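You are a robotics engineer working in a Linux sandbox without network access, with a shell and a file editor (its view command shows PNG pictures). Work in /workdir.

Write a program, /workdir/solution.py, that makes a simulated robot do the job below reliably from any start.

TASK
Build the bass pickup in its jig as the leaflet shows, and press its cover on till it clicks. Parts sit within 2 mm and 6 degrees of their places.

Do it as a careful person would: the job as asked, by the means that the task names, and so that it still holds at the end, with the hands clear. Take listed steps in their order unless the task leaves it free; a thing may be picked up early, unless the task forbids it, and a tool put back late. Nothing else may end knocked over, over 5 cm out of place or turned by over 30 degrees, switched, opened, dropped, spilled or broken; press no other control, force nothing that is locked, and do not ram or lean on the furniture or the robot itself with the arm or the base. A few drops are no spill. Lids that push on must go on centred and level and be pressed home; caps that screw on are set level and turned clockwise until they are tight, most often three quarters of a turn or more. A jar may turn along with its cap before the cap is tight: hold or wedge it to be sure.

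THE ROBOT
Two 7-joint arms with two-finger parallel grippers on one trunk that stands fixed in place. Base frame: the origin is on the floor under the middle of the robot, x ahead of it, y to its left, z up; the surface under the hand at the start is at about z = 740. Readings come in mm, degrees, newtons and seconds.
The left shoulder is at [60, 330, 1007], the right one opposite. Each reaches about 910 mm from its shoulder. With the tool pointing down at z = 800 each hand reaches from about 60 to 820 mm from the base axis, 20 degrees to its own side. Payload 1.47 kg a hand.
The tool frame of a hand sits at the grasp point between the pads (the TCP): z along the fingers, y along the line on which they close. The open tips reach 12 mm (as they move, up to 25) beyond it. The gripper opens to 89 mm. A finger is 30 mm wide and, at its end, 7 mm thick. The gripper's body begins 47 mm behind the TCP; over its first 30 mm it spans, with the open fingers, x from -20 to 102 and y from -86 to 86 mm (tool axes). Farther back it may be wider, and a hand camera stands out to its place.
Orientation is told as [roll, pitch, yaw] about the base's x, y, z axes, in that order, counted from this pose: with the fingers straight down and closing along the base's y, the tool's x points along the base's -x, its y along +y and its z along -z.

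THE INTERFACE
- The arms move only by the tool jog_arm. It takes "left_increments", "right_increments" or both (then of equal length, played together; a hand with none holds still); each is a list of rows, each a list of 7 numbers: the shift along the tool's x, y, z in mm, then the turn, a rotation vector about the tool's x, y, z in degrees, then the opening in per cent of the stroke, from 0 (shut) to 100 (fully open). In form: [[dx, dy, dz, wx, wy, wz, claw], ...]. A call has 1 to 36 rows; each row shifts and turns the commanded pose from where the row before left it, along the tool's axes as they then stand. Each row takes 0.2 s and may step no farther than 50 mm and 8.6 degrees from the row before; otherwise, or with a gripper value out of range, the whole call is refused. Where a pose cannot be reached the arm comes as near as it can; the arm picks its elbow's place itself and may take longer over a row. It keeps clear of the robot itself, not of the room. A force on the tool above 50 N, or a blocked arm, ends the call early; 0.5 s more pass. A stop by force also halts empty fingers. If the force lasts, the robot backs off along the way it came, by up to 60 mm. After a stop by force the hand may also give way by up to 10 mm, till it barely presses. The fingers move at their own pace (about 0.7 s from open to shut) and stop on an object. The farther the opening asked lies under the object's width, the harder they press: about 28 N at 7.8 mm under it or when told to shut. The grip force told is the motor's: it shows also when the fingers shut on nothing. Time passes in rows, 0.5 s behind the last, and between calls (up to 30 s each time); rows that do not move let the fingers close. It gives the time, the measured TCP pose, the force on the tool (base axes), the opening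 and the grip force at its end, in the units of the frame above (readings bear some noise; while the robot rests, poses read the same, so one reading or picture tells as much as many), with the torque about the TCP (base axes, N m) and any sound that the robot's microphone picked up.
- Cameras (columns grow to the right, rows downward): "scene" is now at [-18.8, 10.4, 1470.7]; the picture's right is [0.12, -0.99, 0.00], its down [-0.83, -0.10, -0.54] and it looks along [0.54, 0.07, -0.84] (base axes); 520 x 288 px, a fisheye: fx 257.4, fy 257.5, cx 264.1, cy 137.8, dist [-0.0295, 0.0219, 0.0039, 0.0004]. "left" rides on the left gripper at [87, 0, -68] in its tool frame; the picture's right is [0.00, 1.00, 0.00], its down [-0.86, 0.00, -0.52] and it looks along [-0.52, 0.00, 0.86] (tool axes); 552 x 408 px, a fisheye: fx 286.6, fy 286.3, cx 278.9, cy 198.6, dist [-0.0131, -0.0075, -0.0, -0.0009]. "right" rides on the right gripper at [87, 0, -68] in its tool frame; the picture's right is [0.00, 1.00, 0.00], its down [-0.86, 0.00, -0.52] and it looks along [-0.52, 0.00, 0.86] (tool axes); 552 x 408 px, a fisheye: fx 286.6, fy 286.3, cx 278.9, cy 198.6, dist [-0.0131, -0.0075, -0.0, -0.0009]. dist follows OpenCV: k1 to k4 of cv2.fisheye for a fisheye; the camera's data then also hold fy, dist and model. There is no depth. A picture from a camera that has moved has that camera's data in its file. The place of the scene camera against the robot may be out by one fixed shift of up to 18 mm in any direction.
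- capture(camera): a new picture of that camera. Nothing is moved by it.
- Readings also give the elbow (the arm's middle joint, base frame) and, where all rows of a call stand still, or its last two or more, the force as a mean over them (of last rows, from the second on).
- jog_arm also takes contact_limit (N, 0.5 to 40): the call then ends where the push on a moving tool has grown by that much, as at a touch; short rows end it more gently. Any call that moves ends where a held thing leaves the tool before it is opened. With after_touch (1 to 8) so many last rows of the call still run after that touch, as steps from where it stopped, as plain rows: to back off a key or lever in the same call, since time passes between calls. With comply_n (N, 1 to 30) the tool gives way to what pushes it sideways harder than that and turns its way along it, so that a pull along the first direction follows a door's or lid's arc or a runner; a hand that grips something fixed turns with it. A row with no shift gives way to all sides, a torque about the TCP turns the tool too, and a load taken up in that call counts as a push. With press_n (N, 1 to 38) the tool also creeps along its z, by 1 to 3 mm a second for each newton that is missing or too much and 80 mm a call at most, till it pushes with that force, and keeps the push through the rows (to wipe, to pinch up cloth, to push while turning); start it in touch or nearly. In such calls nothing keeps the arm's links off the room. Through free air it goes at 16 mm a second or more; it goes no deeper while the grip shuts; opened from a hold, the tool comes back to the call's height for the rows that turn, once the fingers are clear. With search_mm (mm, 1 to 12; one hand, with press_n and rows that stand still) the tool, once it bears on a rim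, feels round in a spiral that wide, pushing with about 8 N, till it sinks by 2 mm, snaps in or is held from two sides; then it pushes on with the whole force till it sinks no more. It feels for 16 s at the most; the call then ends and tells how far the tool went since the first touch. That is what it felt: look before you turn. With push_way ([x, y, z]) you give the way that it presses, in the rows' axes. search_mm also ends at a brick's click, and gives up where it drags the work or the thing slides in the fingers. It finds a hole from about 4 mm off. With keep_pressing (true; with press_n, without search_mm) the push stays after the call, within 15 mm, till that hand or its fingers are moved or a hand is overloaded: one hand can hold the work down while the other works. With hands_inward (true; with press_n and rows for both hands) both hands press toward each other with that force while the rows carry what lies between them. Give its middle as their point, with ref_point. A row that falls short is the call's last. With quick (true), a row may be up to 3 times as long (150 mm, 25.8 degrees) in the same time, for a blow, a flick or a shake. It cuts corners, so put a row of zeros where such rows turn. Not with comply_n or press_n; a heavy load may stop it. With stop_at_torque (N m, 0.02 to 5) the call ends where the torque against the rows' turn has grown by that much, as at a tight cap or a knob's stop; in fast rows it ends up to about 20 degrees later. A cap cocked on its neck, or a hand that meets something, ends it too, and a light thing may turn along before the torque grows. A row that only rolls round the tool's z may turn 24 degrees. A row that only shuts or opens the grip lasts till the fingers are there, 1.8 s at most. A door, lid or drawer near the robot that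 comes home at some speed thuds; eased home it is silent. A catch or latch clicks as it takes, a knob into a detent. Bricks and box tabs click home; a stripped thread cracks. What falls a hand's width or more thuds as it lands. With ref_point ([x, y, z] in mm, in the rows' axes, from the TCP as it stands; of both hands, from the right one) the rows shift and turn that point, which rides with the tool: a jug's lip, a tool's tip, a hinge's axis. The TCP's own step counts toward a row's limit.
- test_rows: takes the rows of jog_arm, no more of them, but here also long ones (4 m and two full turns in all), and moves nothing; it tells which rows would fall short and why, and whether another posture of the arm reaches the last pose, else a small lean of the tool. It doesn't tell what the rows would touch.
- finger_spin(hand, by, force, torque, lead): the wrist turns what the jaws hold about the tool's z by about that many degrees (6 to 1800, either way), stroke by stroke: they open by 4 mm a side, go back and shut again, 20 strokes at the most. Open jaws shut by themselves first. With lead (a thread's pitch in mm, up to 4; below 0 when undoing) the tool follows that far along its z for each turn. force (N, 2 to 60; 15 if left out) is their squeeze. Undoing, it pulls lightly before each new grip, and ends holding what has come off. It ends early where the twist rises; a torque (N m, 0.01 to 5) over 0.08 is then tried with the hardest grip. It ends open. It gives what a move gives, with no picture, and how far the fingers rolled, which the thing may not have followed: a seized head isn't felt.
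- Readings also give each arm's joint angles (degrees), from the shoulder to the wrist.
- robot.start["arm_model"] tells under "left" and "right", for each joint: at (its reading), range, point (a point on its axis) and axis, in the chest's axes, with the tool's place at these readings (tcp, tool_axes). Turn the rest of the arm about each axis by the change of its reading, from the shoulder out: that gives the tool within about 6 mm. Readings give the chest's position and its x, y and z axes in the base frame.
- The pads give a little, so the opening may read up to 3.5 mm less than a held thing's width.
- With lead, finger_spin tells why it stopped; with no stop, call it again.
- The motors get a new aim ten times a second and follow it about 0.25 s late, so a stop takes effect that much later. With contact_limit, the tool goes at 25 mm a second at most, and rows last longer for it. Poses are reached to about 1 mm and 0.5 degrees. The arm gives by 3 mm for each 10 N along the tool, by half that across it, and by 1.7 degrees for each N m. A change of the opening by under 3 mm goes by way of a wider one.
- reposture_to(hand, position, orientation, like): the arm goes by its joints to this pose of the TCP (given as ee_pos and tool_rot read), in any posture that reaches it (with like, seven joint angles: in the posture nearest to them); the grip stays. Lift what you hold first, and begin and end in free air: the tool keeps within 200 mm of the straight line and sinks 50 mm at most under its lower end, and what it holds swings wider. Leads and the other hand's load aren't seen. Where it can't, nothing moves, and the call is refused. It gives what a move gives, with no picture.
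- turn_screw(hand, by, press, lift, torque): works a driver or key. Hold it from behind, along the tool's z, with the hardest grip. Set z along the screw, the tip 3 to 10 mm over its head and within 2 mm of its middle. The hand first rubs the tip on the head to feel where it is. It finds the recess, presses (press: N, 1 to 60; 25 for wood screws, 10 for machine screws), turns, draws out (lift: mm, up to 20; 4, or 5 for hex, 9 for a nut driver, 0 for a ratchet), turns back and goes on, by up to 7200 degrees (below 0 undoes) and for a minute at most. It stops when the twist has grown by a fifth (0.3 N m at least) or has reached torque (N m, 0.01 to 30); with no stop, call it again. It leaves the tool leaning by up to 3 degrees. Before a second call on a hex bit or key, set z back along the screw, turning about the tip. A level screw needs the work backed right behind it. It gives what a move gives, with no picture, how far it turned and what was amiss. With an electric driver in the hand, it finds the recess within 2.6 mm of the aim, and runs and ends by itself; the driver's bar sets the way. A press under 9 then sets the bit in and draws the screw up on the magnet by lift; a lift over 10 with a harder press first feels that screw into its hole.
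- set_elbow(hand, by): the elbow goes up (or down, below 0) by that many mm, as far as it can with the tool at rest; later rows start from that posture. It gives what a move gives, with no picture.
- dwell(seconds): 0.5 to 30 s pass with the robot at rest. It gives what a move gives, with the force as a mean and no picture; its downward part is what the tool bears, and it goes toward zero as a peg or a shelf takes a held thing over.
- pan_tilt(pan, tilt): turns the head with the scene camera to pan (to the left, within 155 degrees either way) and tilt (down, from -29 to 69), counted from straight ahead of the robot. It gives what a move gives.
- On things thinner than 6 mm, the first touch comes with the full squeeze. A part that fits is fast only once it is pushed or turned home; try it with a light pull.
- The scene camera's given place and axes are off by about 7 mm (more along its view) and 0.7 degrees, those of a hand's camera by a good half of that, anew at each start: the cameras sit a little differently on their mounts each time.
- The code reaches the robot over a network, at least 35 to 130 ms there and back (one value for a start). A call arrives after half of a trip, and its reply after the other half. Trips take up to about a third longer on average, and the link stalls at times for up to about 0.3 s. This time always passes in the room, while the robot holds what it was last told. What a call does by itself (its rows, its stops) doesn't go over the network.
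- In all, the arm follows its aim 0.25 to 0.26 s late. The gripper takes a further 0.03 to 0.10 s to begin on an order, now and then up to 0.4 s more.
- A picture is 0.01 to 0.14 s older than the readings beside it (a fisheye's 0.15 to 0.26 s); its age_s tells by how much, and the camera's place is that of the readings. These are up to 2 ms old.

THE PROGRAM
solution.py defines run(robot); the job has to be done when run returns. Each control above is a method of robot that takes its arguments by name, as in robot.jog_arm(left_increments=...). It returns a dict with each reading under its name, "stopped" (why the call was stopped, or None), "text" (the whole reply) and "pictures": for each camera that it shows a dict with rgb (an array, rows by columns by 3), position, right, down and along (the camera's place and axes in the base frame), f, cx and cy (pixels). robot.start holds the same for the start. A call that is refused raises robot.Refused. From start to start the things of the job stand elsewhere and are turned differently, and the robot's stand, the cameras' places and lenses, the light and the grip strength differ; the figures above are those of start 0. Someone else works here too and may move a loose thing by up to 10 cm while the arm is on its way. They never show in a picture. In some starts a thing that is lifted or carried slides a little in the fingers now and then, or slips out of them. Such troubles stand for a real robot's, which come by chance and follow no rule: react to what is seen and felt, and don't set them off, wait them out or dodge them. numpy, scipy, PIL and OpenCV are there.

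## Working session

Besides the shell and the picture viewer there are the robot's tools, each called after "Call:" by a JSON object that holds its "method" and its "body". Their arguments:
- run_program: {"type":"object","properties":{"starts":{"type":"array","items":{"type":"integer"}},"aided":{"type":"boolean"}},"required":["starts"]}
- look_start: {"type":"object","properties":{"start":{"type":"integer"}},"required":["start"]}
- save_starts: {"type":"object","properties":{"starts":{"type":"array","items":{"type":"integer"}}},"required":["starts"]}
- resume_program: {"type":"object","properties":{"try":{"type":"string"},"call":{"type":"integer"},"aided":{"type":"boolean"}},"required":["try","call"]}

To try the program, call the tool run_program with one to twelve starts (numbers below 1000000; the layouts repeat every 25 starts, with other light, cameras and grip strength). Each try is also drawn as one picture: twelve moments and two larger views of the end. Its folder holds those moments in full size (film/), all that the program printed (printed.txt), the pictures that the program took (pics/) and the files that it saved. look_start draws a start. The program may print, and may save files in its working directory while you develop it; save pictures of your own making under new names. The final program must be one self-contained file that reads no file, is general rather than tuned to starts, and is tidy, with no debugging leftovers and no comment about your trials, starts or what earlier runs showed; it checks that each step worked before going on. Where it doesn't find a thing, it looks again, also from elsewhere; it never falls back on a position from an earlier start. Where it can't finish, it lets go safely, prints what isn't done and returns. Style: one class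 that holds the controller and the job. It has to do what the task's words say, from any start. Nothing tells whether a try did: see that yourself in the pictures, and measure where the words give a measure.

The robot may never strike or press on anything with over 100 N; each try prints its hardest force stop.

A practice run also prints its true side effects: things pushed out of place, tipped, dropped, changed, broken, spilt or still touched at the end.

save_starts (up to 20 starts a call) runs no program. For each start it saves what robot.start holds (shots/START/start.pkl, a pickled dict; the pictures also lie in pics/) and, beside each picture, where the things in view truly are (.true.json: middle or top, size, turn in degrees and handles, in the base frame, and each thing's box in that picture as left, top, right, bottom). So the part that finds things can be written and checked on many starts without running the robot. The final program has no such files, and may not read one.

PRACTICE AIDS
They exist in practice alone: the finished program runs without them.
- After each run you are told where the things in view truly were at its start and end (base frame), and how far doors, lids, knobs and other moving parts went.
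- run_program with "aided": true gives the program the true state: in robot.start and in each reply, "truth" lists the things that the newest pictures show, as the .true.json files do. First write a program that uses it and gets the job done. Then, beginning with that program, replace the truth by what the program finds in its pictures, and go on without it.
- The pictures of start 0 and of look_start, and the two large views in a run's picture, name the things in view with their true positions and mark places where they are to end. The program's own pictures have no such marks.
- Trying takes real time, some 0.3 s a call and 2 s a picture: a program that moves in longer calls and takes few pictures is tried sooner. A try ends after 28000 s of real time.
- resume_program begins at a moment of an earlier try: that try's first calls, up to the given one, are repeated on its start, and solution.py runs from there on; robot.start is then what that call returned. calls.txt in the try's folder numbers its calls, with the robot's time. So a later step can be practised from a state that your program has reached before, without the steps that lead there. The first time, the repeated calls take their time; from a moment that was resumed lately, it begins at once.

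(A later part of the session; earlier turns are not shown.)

Call:
{"method": "run_program", "body": {"starts": [210,211,212,213,214,216,217,221,222,223,230,232], "aided": true}}

```text
start 210: the program ran to its end; ended at 1435 s after 887 calls; force stops 0; side effects: none; picture: runs/047_start210/film.png
truly, at the start (base frame, mm): pickup baseplate middle [559.0, 263.0, 751.0], turned 144.0 degrees; ferrite bar middle [531.0, 22.0, 757.0], turned -95.0 degrees; wound coil middle [707.0, 356.0, 746.0], turned -163.0 degrees; wound coil middle [546.0, 144.0, 746.0], turned -174.0 degrees; pole piece middle [464.0, 176.0, 752.0], turned 99.0 degrees; pole piece middle [618.0, -139.0, 752.0], turned -58.0 degrees; pole piece middle [581.0, 24.0, 752.0], turned 171.0 degrees; pole piece middle [612.0, -96.0, 752.0], turned -108.0 degrees; pole piece middle [592.0, -32.0, 752.0], turned -16.0 degrees; pole piece middle [750.0, -27.0, 752.0], turned -65.0 degrees; pole piece middle [503.0, -57.0, 752.0], turned 152.0 degrees; pickup cover middle [537.0, -184.0, 750.0], turned 94.0 degrees; magnet rest middle [531.0, 22.0, 747.0], turned -95.0 degrees; pole holder middle [685.0, -130.0, 747.0], turned -90.0 degrees
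truly, at the end (base frame, mm): pole piece middle [687.0, 89.0, 773.0], turned 100.0 degrees; pole piece middle [664.0, 70.0, 773.0], turned -75.0 degrees; pole piece middle [687.0, 50.0, 773.0], turned 167.0 degrees; pole piece middle [687.0, 31.0, 773.0], turned -82.0 degrees; pole piece middle [664.0, 89.0, 773.0], turned -31.0 degrees; pole piece middle [664.0, 51.0, 773.0], turned -58.0 degrees; pole piece middle [687.0, 70.0, 773.0], turned 172.0 degrees; pole piece middle [664.0, 32.0, 773.0], turned -10.0 degrees; pickup cover middle [675.0, 60.0, 773.0], turned 90.0 degrees
Setback: the baseplate slipped out of the fingers
Setback: the bar slipped out of the fingers
Setback: the coil slipped out of the fingers
Setback: the pole slipped out of the fingers
Setback: the cover slipped out of the fingers
The pickup is built and its cover has clicked.
built 13 robot time 1434.8 real 2352

start 211: the program ran to its end; ended at 1481 s after 910 calls; force stops 0; side effects: none; picture: runs/047_start211/film.png
truly, at the start (base frame, mm): pickup baseplate middle [492.0, 27.0, 750.0], turned -95.0 degrees; ferrite bar middle [522.0, -136.0, 757.0], turned -93.0 degrees; wound coil middle [521.0, 174.0, 746.0], turned -112.0 degrees; wound coil middle [710.0, 202.0, 746.0], turned 62.0 degrees; pole piece middle [711.0, -407.0, 752.0], turned -52.0 degrees; pole piece middle [509.0, -54.0, 752.0], turned -111.0 degrees; pole piece middle [541.0, -270.0, 752.0], turned -80.0 degrees; pole piece middle [471.0, -167.0, 752.0], turned 160.0 degrees; pole piece middle [564.0, 85.0, 752.0], turned 124.0 degrees; pole piece middle [645.0, 56.0, 752.0], turned 65.0 degrees; pole piece middle [503.0, -272.0, 752.0], turned 159.0 degrees; pole piece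 middle [718.0, -4.0, 752.0], turned 100.0 degrees; pickup cover middle [534.0, -370.0, 750.0], turned 175.0 degrees; magnet rest middle [522.0, -136.0, 747.0], turned -93.0 degrees; pole holder middle [635.0, -230.0, 747.0], turned -90.0 degrees
truly, at the end (base frame, mm): pickup baseplate middle [625.0, -39.0, 769.0], turned -90.0 degrees; ferrite bar middle [625.0, -39.0, 764.0], turned -90.0 degrees; wound coil middle [637.0, -39.0, 773.0], turned -90.0 degrees; wound coil middle [614.0, -39.0, 773.0], turned -90.0 degrees; pole piece middle [614.0, -49.0, 773.0], turned -32.0 degrees; pole piece middle [637.0, -49.0, 773.0], turned -121.0 degrees; pole piece middle [637.0, -68.0, 773.0], turned -55.0 degrees; pole piece middle [637.0, -11.0, 773.0], turned 173.0 degrees; pole piece middle [614.0, -11.0, 773.0], turned 99.0 degrees; pole piece middle [614.0, -30.0, 773.0], turned 0.0 degrees; pole piece middle [637.0, -30.0, 773.0], turned 166.0 degrees; pole piece middle [614.0, -68.0, 773.0], turned 85.0 degrees; pickup cover middle [625.0, -39.0, 773.0], turned -90.0 degrees; pole holder middle [635.0, -230.0, 747.0], turned -90.0 degrees; magnet rest middle [522.0, -136.0, 747.0], turned -93.0 degrees
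Setback: the baseplate slipped out of the fingers
Setback: the bar slipped out of the fingers
Setback: the coil slipped out of the fingers
Setback: the pole slipped out of the fingers
Setback: the cover slipped out of the fingers
The pickup is built and its cover has clicked.
built 13 robot time 1481.1 real 2396

start 212: the program ran to its end; ended at 1347 s after 834 calls; force stops 0; side effects: none; picture: runs/047_start212/film.png
truly, at the start (base frame, mm): pickup baseplate middle [482.0, 97.0, 750.0], turned 16.0 degrees; ferrite bar middle [485.0, -90.0, 757.0], turned -90.0 degrees; wound coil middle [628.0, 93.0, 746.0], turned -51.0 degrees; wound coil middle [738.0, 168.0, 746.0], turned 85.0 degrees; pole piece middle [537.0, 0.0, 752.0], turned 105.0 degrees; pole piece middle [539.0, -73.0, 752.0], turned -29.0 degrees; pole piece middle [728.0, -29.0, 752.0], turned 80.0 degrees; pole piece middle [694.0, -335.0, 752.0], turned -86.0 degrees; pole piece middle [668.0, 13.0, 752.0], turned 125.0 degrees; pole piece middle [528.0, -342.0, 752.0], turned 137.0 degrees; pole piece middle [505.0, -406.0, 752.0], turned -112.0 degrees; pole piece middle [710.0, -205.0, 752.0], turned -54.0 degrees; pickup cover middle [512.0, -215.0, 750.0], turned -56.0 degrees; magnet rest middle [485.0, -90.0, 747.0], turned -90.0 degrees; pole holder middle [635.0, -280.0, 747.0], turned -90.0 degrees
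truly, at the end (base frame, mm): pickup baseplate middle [625.0, -90.0, 769.0], turned -90.0 degrees; wound coil middle [637.0, -90.0, 773.0], turned 90.0 degrees; wound coil middle [614.0, -90.0, 773.0], turned -90.0 degrees; pole piece middle [637.0, -100.0, 773.0], turned 97.0 degrees; pole piece middle [637.0, -118.0, 773.0], turned -29.0 degrees; pole piece middle [614.0, -119.0, 773.0], turned 101.0 degrees; pole piece middle [614.0, -81.0, 773.0], turned -47.0 degrees; pole piece middle [614.0, -62.0, 773.0], turned 89.0 degrees; pole piece middle [637.0, -81.0, 773.0], turned 172.0 degrees; pole piece middle [637.0, -62.0, 773.0], turned -76.0 degrees; pole piece middle [614.0, -100.0, 773.0], turned -117.0 degrees; pickup cover middle [625.0, -90.0, 773.0], turned 90.0 degrees; pole holder middle [635.0, -280.0, 747.0], turned -90.0 degrees; magnet rest middle [485.0, -90.0, 747.0], turned -90.0 degrees
Setback: the baseplate slipped out of the fingers
Setback: the bar slipped out of the fingers
Setback: the coil slipped out of the fingers
Setback: the pole slipped out of the fingers
Setback: the cover slipped out of the fingers
The pickup is built and its cover has clicked.
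built 13 robot time 1346.5 real 2223

start 213: the program ran to its end; ended at 1430 s after 878 calls; force stops 0; side effects: none; picture: runs/047_start213/film.png
truly, at the start (base frame, mm): pickup baseplate middle [499.0, 149.0, 750.0], turned 177.0 degrees; ferrite bar middle [567.0, -72.0, 757.0], turned -86.0 degrees; wound coil middle [591.0, 186.0, 746.0], turned 102.0 degrees; wound coil middle [735.0, 115.0, 746.0], turned -105.0 degrees; pole piece middle [669.0, 107.0, 752.0], turned 22.0 degrees; pole piece middle [651.0, 64.0, 752.0], turned -143.0 degrees; pole piece middle [558.0, -230.0, 752.0], turned -168.0 degrees; pole piece middle [747.0, -173.0, 752.0], turned 14.0 degrees; pole piece middle [520.0, -154.0, 752.0], turned 45.0 degrees; pole piece middle [577.0, 17.0, 752.0], turned 115.0 degrees; pole piece middle [563.0, -144.0, 752.0], turned -7.0 degrees; pole piece middle [502.0, -94.0, 752.0], turned -165.0 degrees; pickup cover middle [577.0, -393.0, 750.0], turned -33.0 degrees; magnet rest middle [567.0, -72.0, 747.0], turned -86.0 degrees; pole holder middle [685.0, -230.0, 747.0], turned -90.0 degrees; leaflet middle [905.0, 63.0, 873.0], turned -92.0 degrees
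truly, at the end (base frame, mm): pickup baseplate middle [675.0, -40.0, 769.0], turned -90.0 degrees; wound coil middle [687.0, -40.0, 773.0], turned 89.0 degrees; wound coil middle [664.0, -40.0, 773.0], turned -91.0 degrees; pole piece middle [664.0, -49.0, 773.0], turned 16.0 degrees; pole piece middle [664.0, -30.0, 773.0], turned 173.0 degrees; pole piece middle [687.0, -50.0, 773.0], turned -150.0 degrees; pole piece middle [663.0, -68.0, 773.0], turned -51.0 degrees; pole piece middle [687.0, -31.0, 773.0], turned 60.0 degrees; pole piece middle [664.0, -11.0, 773.0], turned 105.0 degrees; pole piece middle [687.0, -69.0, 773.0], turned 10.0 degrees; pole piece middle [687.0, -12.0, 773.0], turned -161.0 degrees; pickup cover middle [675.0, -40.0, 773.0], turned 90.0 degrees; pole holder middle [685.0, -230.0, 747.0], turned -90.0 degrees
Setback: the baseplate slipped out of the fingers
Setback: the bar slipped out of the fingers
Setback: the coil slipped out of the fingers
Setback: the pole slipped out of the fingers
Setback: the cover slipped out of the fingers
The pickup is built and its cover has clicked.
built 13 robot time 1430.4 real 2381

start 214: the program ran to its end; ended at 2105 s after 1250 calls; force stops 0; side effects: none; picture: runs/047_start214/film.png
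truly, at the start (base frame, mm): pickup baseplate middle [569.0, 89.0, 750.0], turned -110.0 degrees; ferrite bar middle [505.0, -44.0, 757.0], turned -81.0 degrees; wound coil middle [572.0, 223.0, 746.0], turned -121.0 degrees; wound coil middle [742.0, 132.0, 746.0], turned -20.0 degrees; pole piece middle [604.0, -131.0, 752.0], turned -6.0 degrees; pole piece middle [491.0, 61.0, 752.0], turned 86.0 degrees; pole piece middle [772.0, -154.0, 752.0], turned 121.0 degrees; pole piece middle [537.0, -332.0, 752.0], turned -151.0 degrees; pole piece middle [623.0, -328.0, 752.0], turned -179.0 degrees; pole piece middle [590.0, -315.0, 752.0], turned 102.0 degrees; pole piece middle [790.0, -321.0, 752.0], turned 75.0 degrees; pole piece middle [785.0, -121.0, 752.0], turned -60.0 degrees; pickup cover middle [540.0, -175.0, 750.0], turned -65.0 degrees; pole holder middle [685.0, -230.0, 747.0], turned -90.0 degrees; magnet rest middle [505.0, -44.0, 747.0], turned -81.0 degrees
truly, at the end (base frame, mm): pickup baseplate middle [675.0, -39.0, 769.0], turned -90.0 degrees; wound coil middle [687.0, -39.0, 773.0], turned -90.0 degrees; wound coil middle [663.0, -39.0, 773.0], turned 90.0 degrees; pole piece middle [687.0, -68.0, 773.0], turned -102.0 degrees; pole piece middle [687.0, -11.0, 773.0], turned 60.0 degrees; pole piece middle [664.0, -30.0, 773.0], turned 79.0 degrees; pole piece middle [687.0, -30.0, 773.0], turned -118.0 degrees; pole piece middle [663.0, -11.0, 773.0], turned -147.0 degrees; pole piece middle [687.0, -49.0, 773.0], turned 131.0 degrees; pole piece middle [663.0, -68.0, 773.0], turned 111.0 degrees; pole piece middle [663.0, -49.0, 773.0], turned -27.0 degrees; pickup cover middle [675.0, -39.0, 773.0], turned 90.0 degrees; pole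 holder middle [685.0, -230.0, 747.0], turned -90.0 degrees
Setback: the baseplate slipped out of the fingers
Setback: the bar slipped out of the fingers
Setback: the fingers missed the bar
Setback: the coil slipped out of the fingers
Setback: the pole slipped out of the fingers
Setback: the cover slipped out of the fingers
The pickup is built and its cover has clicked.
built 13 robot time 2105.2 real 3594

start 216: the program ran to its end; ended at 1484 s after 909 calls; force stops 0; side effects: none; picture: runs/047_start216/film.png
truly, at the start (base frame, mm): pickup baseplate middle [530.0, 55.0, 750.0], turned 100.0 degrees; ferrite bar middle [512.0, -107.0, 757.0], turned -108.0 degrees; wound coil middle [706.0, -111.0, 746.0], turned -96.0 degrees; wound coil middle [590.0, 162.0, 746.0], turned -138.0 degrees; pole piece middle [564.0, -326.0, 752.0], turned 37.0 degrees; pole piece middle [557.0, -385.0, 752.0], turned -89.0 degrees; pole piece middle [701.0, -343.0, 752.0], turned -35.0 degrees; pole piece middle [586.0, -463.0, 752.0], turned 60.0 degrees; pole piece middle [443.0, 21.0, 752.0], turned 108.0 degrees; pole piece middle [561.0, -214.0, 752.0], turned 140.0 degrees; pole piece middle [591.0, -10.0, 752.0], turned 40.0 degrees; pole piece middle [454.0, -95.0, 752.0], turned 69.0 degrees; pickup cover middle [469.0, -263.0, 750.0], turned -88.0 degrees; pole holder middle [635.0, -280.0, 747.0], turned -90.0 degrees; magnet rest middle [512.0, -107.0, 747.0], turned -108.0 degrees; leaflet middle [851.0, -111.0, 873.0], turned -87.0 degrees
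truly, at the end (base frame, mm): pickup baseplate middle [625.0, -90.0, 769.0], turned 90.0 degrees; wound coil middle [614.0, -89.0, 773.0], turned -90.0 degrees; wound coil middle [637.0, -90.0, 773.0], turned 90.0 degrees; pole piece middle [614.0, -61.0, 773.0], turned 61.0 degrees; pole piece middle [637.0, -99.0, 773.0], turned -70.0 degrees; pole piece middle [614.0, -99.0, 773.0], turned 60.0 degrees; pole piece middle [614.0, -80.0, 773.0], turned 108.0 degrees; pole piece middle [637.0, -61.0, 773.0], turned 79.0 degrees; pole piece middle [637.0, -118.0, 773.0], turned 146.0 degrees; pole piece middle [614.0, -118.0, 773.0], turned -36.0 degrees; pole piece middle [637.0, -80.0, 773.0], turned 60.0 degrees; pickup cover middle [625.0, -90.0, 773.0], turned -90.0 degrees; pole holder middle [635.0, -280.0, 747.0], turned -90.0 degrees; magnet rest middle [512.0, -107.0, 747.0], turned -108.0 degrees
Setback: the baseplate slipped out of the fingers
Setback: the bar slipped out of the fingers
Setback: the coil slipped out of the fingers
Setback: the pole slipped out of the fingers
Setback: the cover slipped out of the fingers
The pickup is built and its cover has clicked.
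built 13 robot time 1483.7 real 2207

start 217: the program ran to its end; ended at 2095 s after 1224 calls; force stops 0; side effects: none; picture: runs/047_start217/film.png
truly, at the start (base frame, mm): pickup baseplate middle [516.0, 258.0, 751.0], turned -51.0 degrees; ferrite bar middle [443.0, 45.0, 757.0], turned -85.0 degrees; wound coil middle [553.0, 0.0, 746.0], turned -98.0 degrees; wound coil middle [668.0, 178.0, 746.0], turned 10.0 degrees; pole piece middle [704.0, -107.0, 752.0], turned -112.0 degrees; pole piece middle [718.0, -164.0, 752.0], turned -31.0 degrees; pole piece middle [707.0, -15.0, 752.0], turned -128.0 degrees; pole piece middle [530.0, -234.0, 752.0], turned -121.0 degrees; pole piece middle [554.0, 157.0, 752.0], turned -81.0 degrees; pole piece middle [498.0, 50.0, 752.0], turned 42.0 degrees; pole piece middle [701.0, 49.0, 752.0], turned 171.0 degrees; pole piece middle [483.0, -71.0, 752.0], turned 14.0 degrees; pickup cover middle [516.0, -151.0, 750.0], turned -110.0 degrees; magnet rest middle [443.0, 45.0, 747.0], turned -85.0 degrees; pole holder middle [635.0, -130.0, 747.0], turned -90.0 degrees
truly, at the end (base frame, mm): pole piece middle [613.0, 69.0, 773.0], turned -161.0 degrees; pole piece middle [613.0, 32.0, 773.0], turned 12.0 degrees; pole piece middle [613.0, 51.0, 773.0], turned -120.0 degrees; pole piece middle [636.0, 50.0, 773.0], turned -101.0 degrees; pole piece middle [636.0, 32.0, 773.0], turned 19.0 degrees; pole piece middle [636.0, 69.0, 773.0], turned 49.0 degrees; pole piece middle [613.0, 89.0, 773.0], turned -123.0 degrees; pole piece middle [636.0, 88.0, 773.0], turned 32.0 degrees; pickup cover middle [625.0, 60.0, 773.0], turned -90.0 degrees; tuning machine middle [705.0,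 -574.0, 758.0], turned -90.0 degrees
Setback: the baseplate slipped out of the fingers
Setback: the bar slipped out of the fingers
Setback: the coil is no longer where it was
Setback: the coil slipped out of the fingers
Setback: the pole slipped out of the fingers
Setback: the fingers missed the fallen pole
Setback: the cover slipped out of the fingers
The pickup is built and its cover has clicked.
built 13 robot time 2094.5 real 3088

start 221: the program ran to its end; ended at 1640 s after 1023 calls; force stops 0; side effects: none; picture: runs/047_start221/film.png
truly, at the start (base frame, mm): pickup baseplate middle [618.0, 273.0, 750.0], turned -160.0 degrees; ferrite bar middle [498.0, -11.0, 757.0], turned -97.0 degrees; wound coil middle [623.0, 164.0, 746.0], turned 129.0 degrees; wound coil middle [754.0, 142.0, 746.0], turned 26.0 degrees; pole piece middle [578.0, -32.0, 752.0], turned -159.0 degrees; pole piece middle [503.0, -195.0, 752.0], turned 124.0 degrees; pole piece middle [777.0, -167.0, 752.0], turned 88.0 degrees; pole piece middle [627.0, -115.0, 752.0], turned 177.0 degrees; pole piece middle [561.0, -275.0, 752.0], turned -52.0 degrees; pole piece middle [780.0, 13.0, 752.0], turned -156.0 degrees; pole piece middle [755.0, -134.0, 752.0], turned -133.0 degrees; pickup cover middle [593.0, -198.0, 750.0], turned 87.0 degrees; magnet rest middle [498.0, -11.0, 747.0], turned -97.0 degrees; pole holder middle [685.0, -180.0, 747.0], turned -90.0 degrees
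truly, at the end (base frame, mm): pickup baseplate middle [675.0, 10.0, 769.0], turned 90.0 degrees; wound coil middle [687.0, 10.0, 773.0], turned 90.0 degrees; wound coil middle [664.0, 10.0, 773.0], turned -90.0 degrees; pole piece middle [687.0, 1.0, 773.0], turned -147.0 degrees; pole piece middle [687.0, 39.0, 773.0], turned 140.0 degrees; pole piece middle [664.0, 19.0, 773.0], turned 113.0 degrees; pole piece middle [687.0, -18.0, 773.0], turned 160.0 degrees; pole piece middle [687.0, 20.0, 773.0], turned -28.0 degrees; pole piece middle [664.0, 0.0, 773.0], turned -142.0 degrees; pole piece middle [664.0, 38.0, 773.0], turned -124.0 degrees; pickup cover middle [675.0, 10.0, 773.0], turned 90.0 degrees
Setback: the baseplate slipped out of the fingers
Setback: the bar slipped out of the fingers
Setback: the coil slipped out of the fingers
Setback: the pole slipped out of the fingers
Setback: the cover slipped out of the fingers
The pickup is built and its cover has clicked.
built 13 robot time 1640.1 real 2481

start 222: the program ran to its end; ended at 2149 s after 1261 calls; force stops 0; side effects: none; picture: runs/047_start222/film.png
truly, at the start (base frame, mm): pickup baseplate middle [741.0, 119.0, 750.0], turned 144.0 degrees; ferrite bar middle [526.0, 2.0, 757.0], turned -106.0 degrees; wound coil middle [533.0, 160.0, 746.0], turned 3.0 degrees; wound coil middle [781.0, -88.0, 746.0], turned -91.0 degrees; pole piece middle [616.0, -223.0, 752.0], turned 22.0 degrees; pole piece middle [663.0, 100.0, 752.0], turned 104.0 degrees; pole piece middle [604.0, -382.0, 752.0], turned 171.0 degrees; pole piece middle [508.0, -78.0, 752.0], turned 4.0 degrees; pole piece middle [756.0, -261.0, 752.0], turned 29.0 degrees; pole piece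 middle [595.0, -118.0, 752.0], turned -176.0 degrees; pole piece middle [724.0, -349.0, 752.0], turned 162.0 degrees; pole piece middle [555.0, -101.0, 752.0], turned 91.0 degrees; pickup cover middle [530.0, -239.0, 750.0], turned -142.0 degrees; magnet rest middle [526.0, 2.0, 747.0], turned -106.0 degrees
truly, at the end (base frame, mm): pickup baseplate middle [675.0, -39.0, 769.0], turned 90.0 degrees; ferrite bar middle [675.0, -39.0, 764.0], turned -90.0 degrees; wound coil middle [687.0, -39.0, 773.0], turned 90.0 degrees; wound coil middle [664.0, -39.0, 773.0], turned -90.0 degrees; pole piece middle [664.0, -11.0, 773.0], turned 37.0 degrees; pole piece middle [664.0, -29.0, 773.0], turned 95.0 degrees; pole piece middle [687.0, -68.0, 773.0], turned 103.0 degrees; pole piece middle [687.0, -10.0, 773.0], turned -12.0 degrees; pole piece middle [664.0, -67.0, 773.0], turned 115.0 degrees; pole piece middle [687.0, -48.0, 773.0], turned -161.0 degrees; pole piece middle [664.0, -48.0, 773.0], turned -161.0 degrees; pole piece middle [687.0, -29.0, 773.0], turned 82.0 degrees; pickup cover middle [675.0, -39.0, 773.0], turned 90.0 degrees; pole holder middle [685.0, -230.0, 747.0], turned -90.0 degrees
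Setback: the baseplate slipped out of the fingers
Setback: the fingers missed the baseplate
Setback: the bar slipped out of the fingers
Setback: the coil slipped out of the fingers
Setback: the pole slipped out of the fingers
Setback: the cover slipped out of the fingers
The pickup is built and its cover has clicked.
built 13 robot time 2149.0 real 3272

start 223: the program ran to its end; ended at 2039 s after 1200 calls; force stops 0; side effects: none; picture: runs/047_start223/film.png
truly, at the start (base frame, mm): pickup baseplate middle [434.0, 205.0, 750.0], turned 142.0 degrees; ferrite bar middle [408.0, 75.0, 757.0], turned -110.0 degrees; wound coil middle [554.0, 169.0, 746.0], turned -135.0 degrees; wound coil middle [539.0, 296.0, 746.0], turned 25.0 degrees; pole piece middle [655.0, 133.0, 752.0], turned 121.0 degrees; pole piece middle [514.0, 109.0, 752.0], turned 138.0 degrees; pole piece middle [621.0, 162.0, 752.0], turned 11.0 degrees; pole piece middle [437.0, -109.0, 752.0], turned 117.0 degrees; pole piece middle [644.0, 51.0, 752.0], turned 42.0 degrees; pole piece middle [506.0, -179.0, 752.0], turned 10.0 degrees; pole piece middle [660.0, -200.0, 752.0], turned -21.0 degrees; pole piece middle [442.0, -28.0, 752.0], turned 54.0 degrees; pickup cover middle [527.0, -334.0, 750.0], turned -1.0 degrees; magnet rest middle [408.0, 75.0, 747.0], turned -110.0 degrees; pole holder middle [585.0, -180.0, 747.0], turned -90.0 degrees; leaflet middle [832.0, 99.0, 873.0], turned -73.0 degrees
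truly, at the end (base frame, mm): pickup baseplate middle [575.0, 10.0, 769.0], turned 90.0 degrees; ferrite bar middle [576.0, 10.0, 764.0], turned -90.0 degrees; wound coil middle [564.0, 10.0, 773.0], turned 90.0 degrees; wound coil middle [587.0, 10.0, 773.0], turned -90.0 degrees; pole piece middle [564.0, 1.0, 773.0], turned 151.0 degrees; pole piece middle [587.0, -19.0, 773.0], turned 134.0 degrees; pole piece middle [564.0, 39.0, 773.0], turned 30.0 degrees; pole piece middle [587.0, 38.0, 773.0], turned 145.0 degrees; pole piece middle [564.0, 20.0, 773.0], turned 30.0 degrees; pole piece middle [587.0, 0.0, 773.0], turned 34.0 degrees; pole piece middle [564.0, -18.0, 773.0], turned -8.0 degrees; pole piece middle [588.0, 19.0, 773.0], turned 73.0 degrees; pickup cover middle [575.0, 10.0, 773.0], turned 90.0 degrees; pole holder middle [585.0, -180.0, 747.0], turned -90.0 degrees; tuning machine middle [655.0, -624.0, 758.0], turned -90.0 degrees; magnet rest middle [408.0, 75.0, 747.0], turned -110.0 degrees
Setback: the baseplate slipped out of the fingers
Setback: the bar slipped out of the fingers
Setback: the coil slipped out of the fingers
Setback: the pole slipped out of the fingers
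Setback: the cover slipped out of the fingers
Setback: the cover is no longer where it was
Setback: the cover slipped out of the fingers
The pickup is built and its cover has clicked.
built 13 robot time 2039.0 real 3049

start 230: the program ran to its end; ended at 1925 s after 1172 calls; force stops 0; side effects: none; picture: runs/047_start230/film.png
truly, at the start (base frame, mm): pickup baseplate middle [461.0, 280.0, 750.0], turned 66.0 degrees; ferrite bar middle [464.0, 36.0, 757.0], turned -89.0 degrees; wound coil middle [546.0, 7.0, 746.0], turned 101.0 degrees; wound coil middle [515.0, 171.0, 746.0], turned 153.0 degrees; pole piece middle [551.0, -90.0, 752.0], turned 75.0 degrees; pole piece middle [444.0, -73.0, 752.0], turned -171.0 degrees; pole piece middle [531.0, -118.0, 752.0], turned -20.0 degrees; pole piece middle [615.0, -241.0, 752.0], turned -62.0 degrees; pole piece middle [505.0, 115.0, 752.0], turned 55.0 degrees; pole piece middle [742.0, -193.0, 752.0], turned 35.0 degrees; pole piece middle [706.0, -99.0, 752.0], turned 30.0 degrees; pole piece middle [670.0, -227.0, 752.0], turned 21.0 degrees; pickup cover middle [542.0, -229.0, 750.0], turned -93.0 degrees; magnet rest middle [464.0, 36.0, 747.0], turned -89.0 degrees; pole holder middle [635.0, -130.0, 747.0], turned -90.0 degrees; leaflet middle [894.0, 13.0, 873.0], turned -91.0 degrees
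truly, at the end (base frame, mm): pole piece middle [637.0, 32.0, 773.0], turned 58.0 degrees; pole piece middle [637.0, 89.0, 773.0], turned -149.0 degrees; pole piece middle [637.0, 51.0, 773.0], turned -18.0 degrees; pole piece middle [614.0, 88.0, 773.0], turned -51.0 degrees; pole piece middle [637.0, 70.0, 773.0], turned 46.0 degrees; pole piece middle [613.0, 31.0, 773.0], turned -26.0 degrees; pole piece middle [613.0, 50.0, 773.0], turned 61.0 degrees; pole piece middle [614.0, 69.0, 773.0], turned 56.0 degrees; pickup cover middle [625.0, 60.0, 773.0], turned -90.0 degrees; tuning machine middle [705.0, -574.0, 758.0], turned -90.0 degrees
Setback: the baseplate slipped out of the fingers
Setback: the bar slipped out of the fingers
Setback: the coil slipped out of the fingers
Setback: the pole slipped out of the fingers
Setback: the cover slipped out of the fingers
The pickup is built and its cover has clicked.
built 13 robot time 1924.7 real 3066

start 232: the program ran to its end; ended at 2157 s after 1274 calls; force stops 0; side effects: none; picture: runs/047_start232/film.png
truly, at the start (base frame, mm): pickup baseplate middle [421.0, 377.0, 750.0], turned 120.0 degrees; ferrite bar middle [471.0, 85.0, 757.0], turned -83.0 degrees; wound coil middle [536.0, 277.0, 746.0], turned 161.0 degrees; wound coil middle [455.0, 222.0, 746.0], turned 100.0 degrees; pole piece middle [469.0, -29.0, 752.0], turned 4.0 degrees; pole piece middle [547.0, 23.0, 752.0], turned -122.0 degrees; pole piece middle [662.0, -146.0, 752.0], turned -28.0 degrees; pole piece middle [641.0, -230.0, 752.0], turned 33.0 degrees; pole piece middle [502.0, -120.0, 752.0], turned 23.0 degrees; pole piece middle [399.0, 36.0, 752.0], turned -151.0 degrees; pole piece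 middle [661.0, -38.0, 752.0], turned -101.0 degrees; pickup cover middle [428.0, -178.0, 750.0], turned 84.0 degrees; magnet rest middle [471.0, 85.0, 747.0], turned -83.0 degrees; pole holder middle [585.0, -80.0, 747.0], turned -90.0 degrees; leaflet middle [802.0, 101.0, 873.0], turned -94.0 degrees
truly, at the end (base frame, mm): pole piece middle [587.0, 119.0, 773.0], turned 11.0 degrees; pole piece middle [587.0, 81.0, 773.0], turned 9.0 degrees; pole piece middle [564.0, 101.0, 773.0], turned 80.0 degrees; pole piece middle [564.0, 138.0, 773.0], turned 57.0 degrees; pole piece middle [564.0, 81.0, 773.0], turned -101.0 degrees; pole piece middle [587.0, 100.0, 773.0], turned 31.0 degrees; pole piece middle [587.0, 138.0, 773.0], turned -144.0 degrees; pole piece middle [564.0, 119.0, 773.0], turned -146.0 degrees; pickup cover middle [575.0, 110.0, 773.0], turned 90.0 degrees; tuning machine middle [655.0, -524.0, 758.0], turned -90.0 degrees; tuning machine middle [655.0, -586.0, 758.0], turned -90.0 degrees; magnet rest middle [471.0, 85.0, 747.0], turned -83.0 degrees
Setback: the baseplate slipped out of the fingers
Setback: the baseplate is no longer where it was
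Setback: the bar slipped out of the fingers
Setback: the coil slipped out of the fingers
Setback: the pole slipped out of the fingers
Setback: the cover slipped out of the fingers
The pickup is built and its cover has clicked.
built 13 robot time 2156.7 real 3147
```

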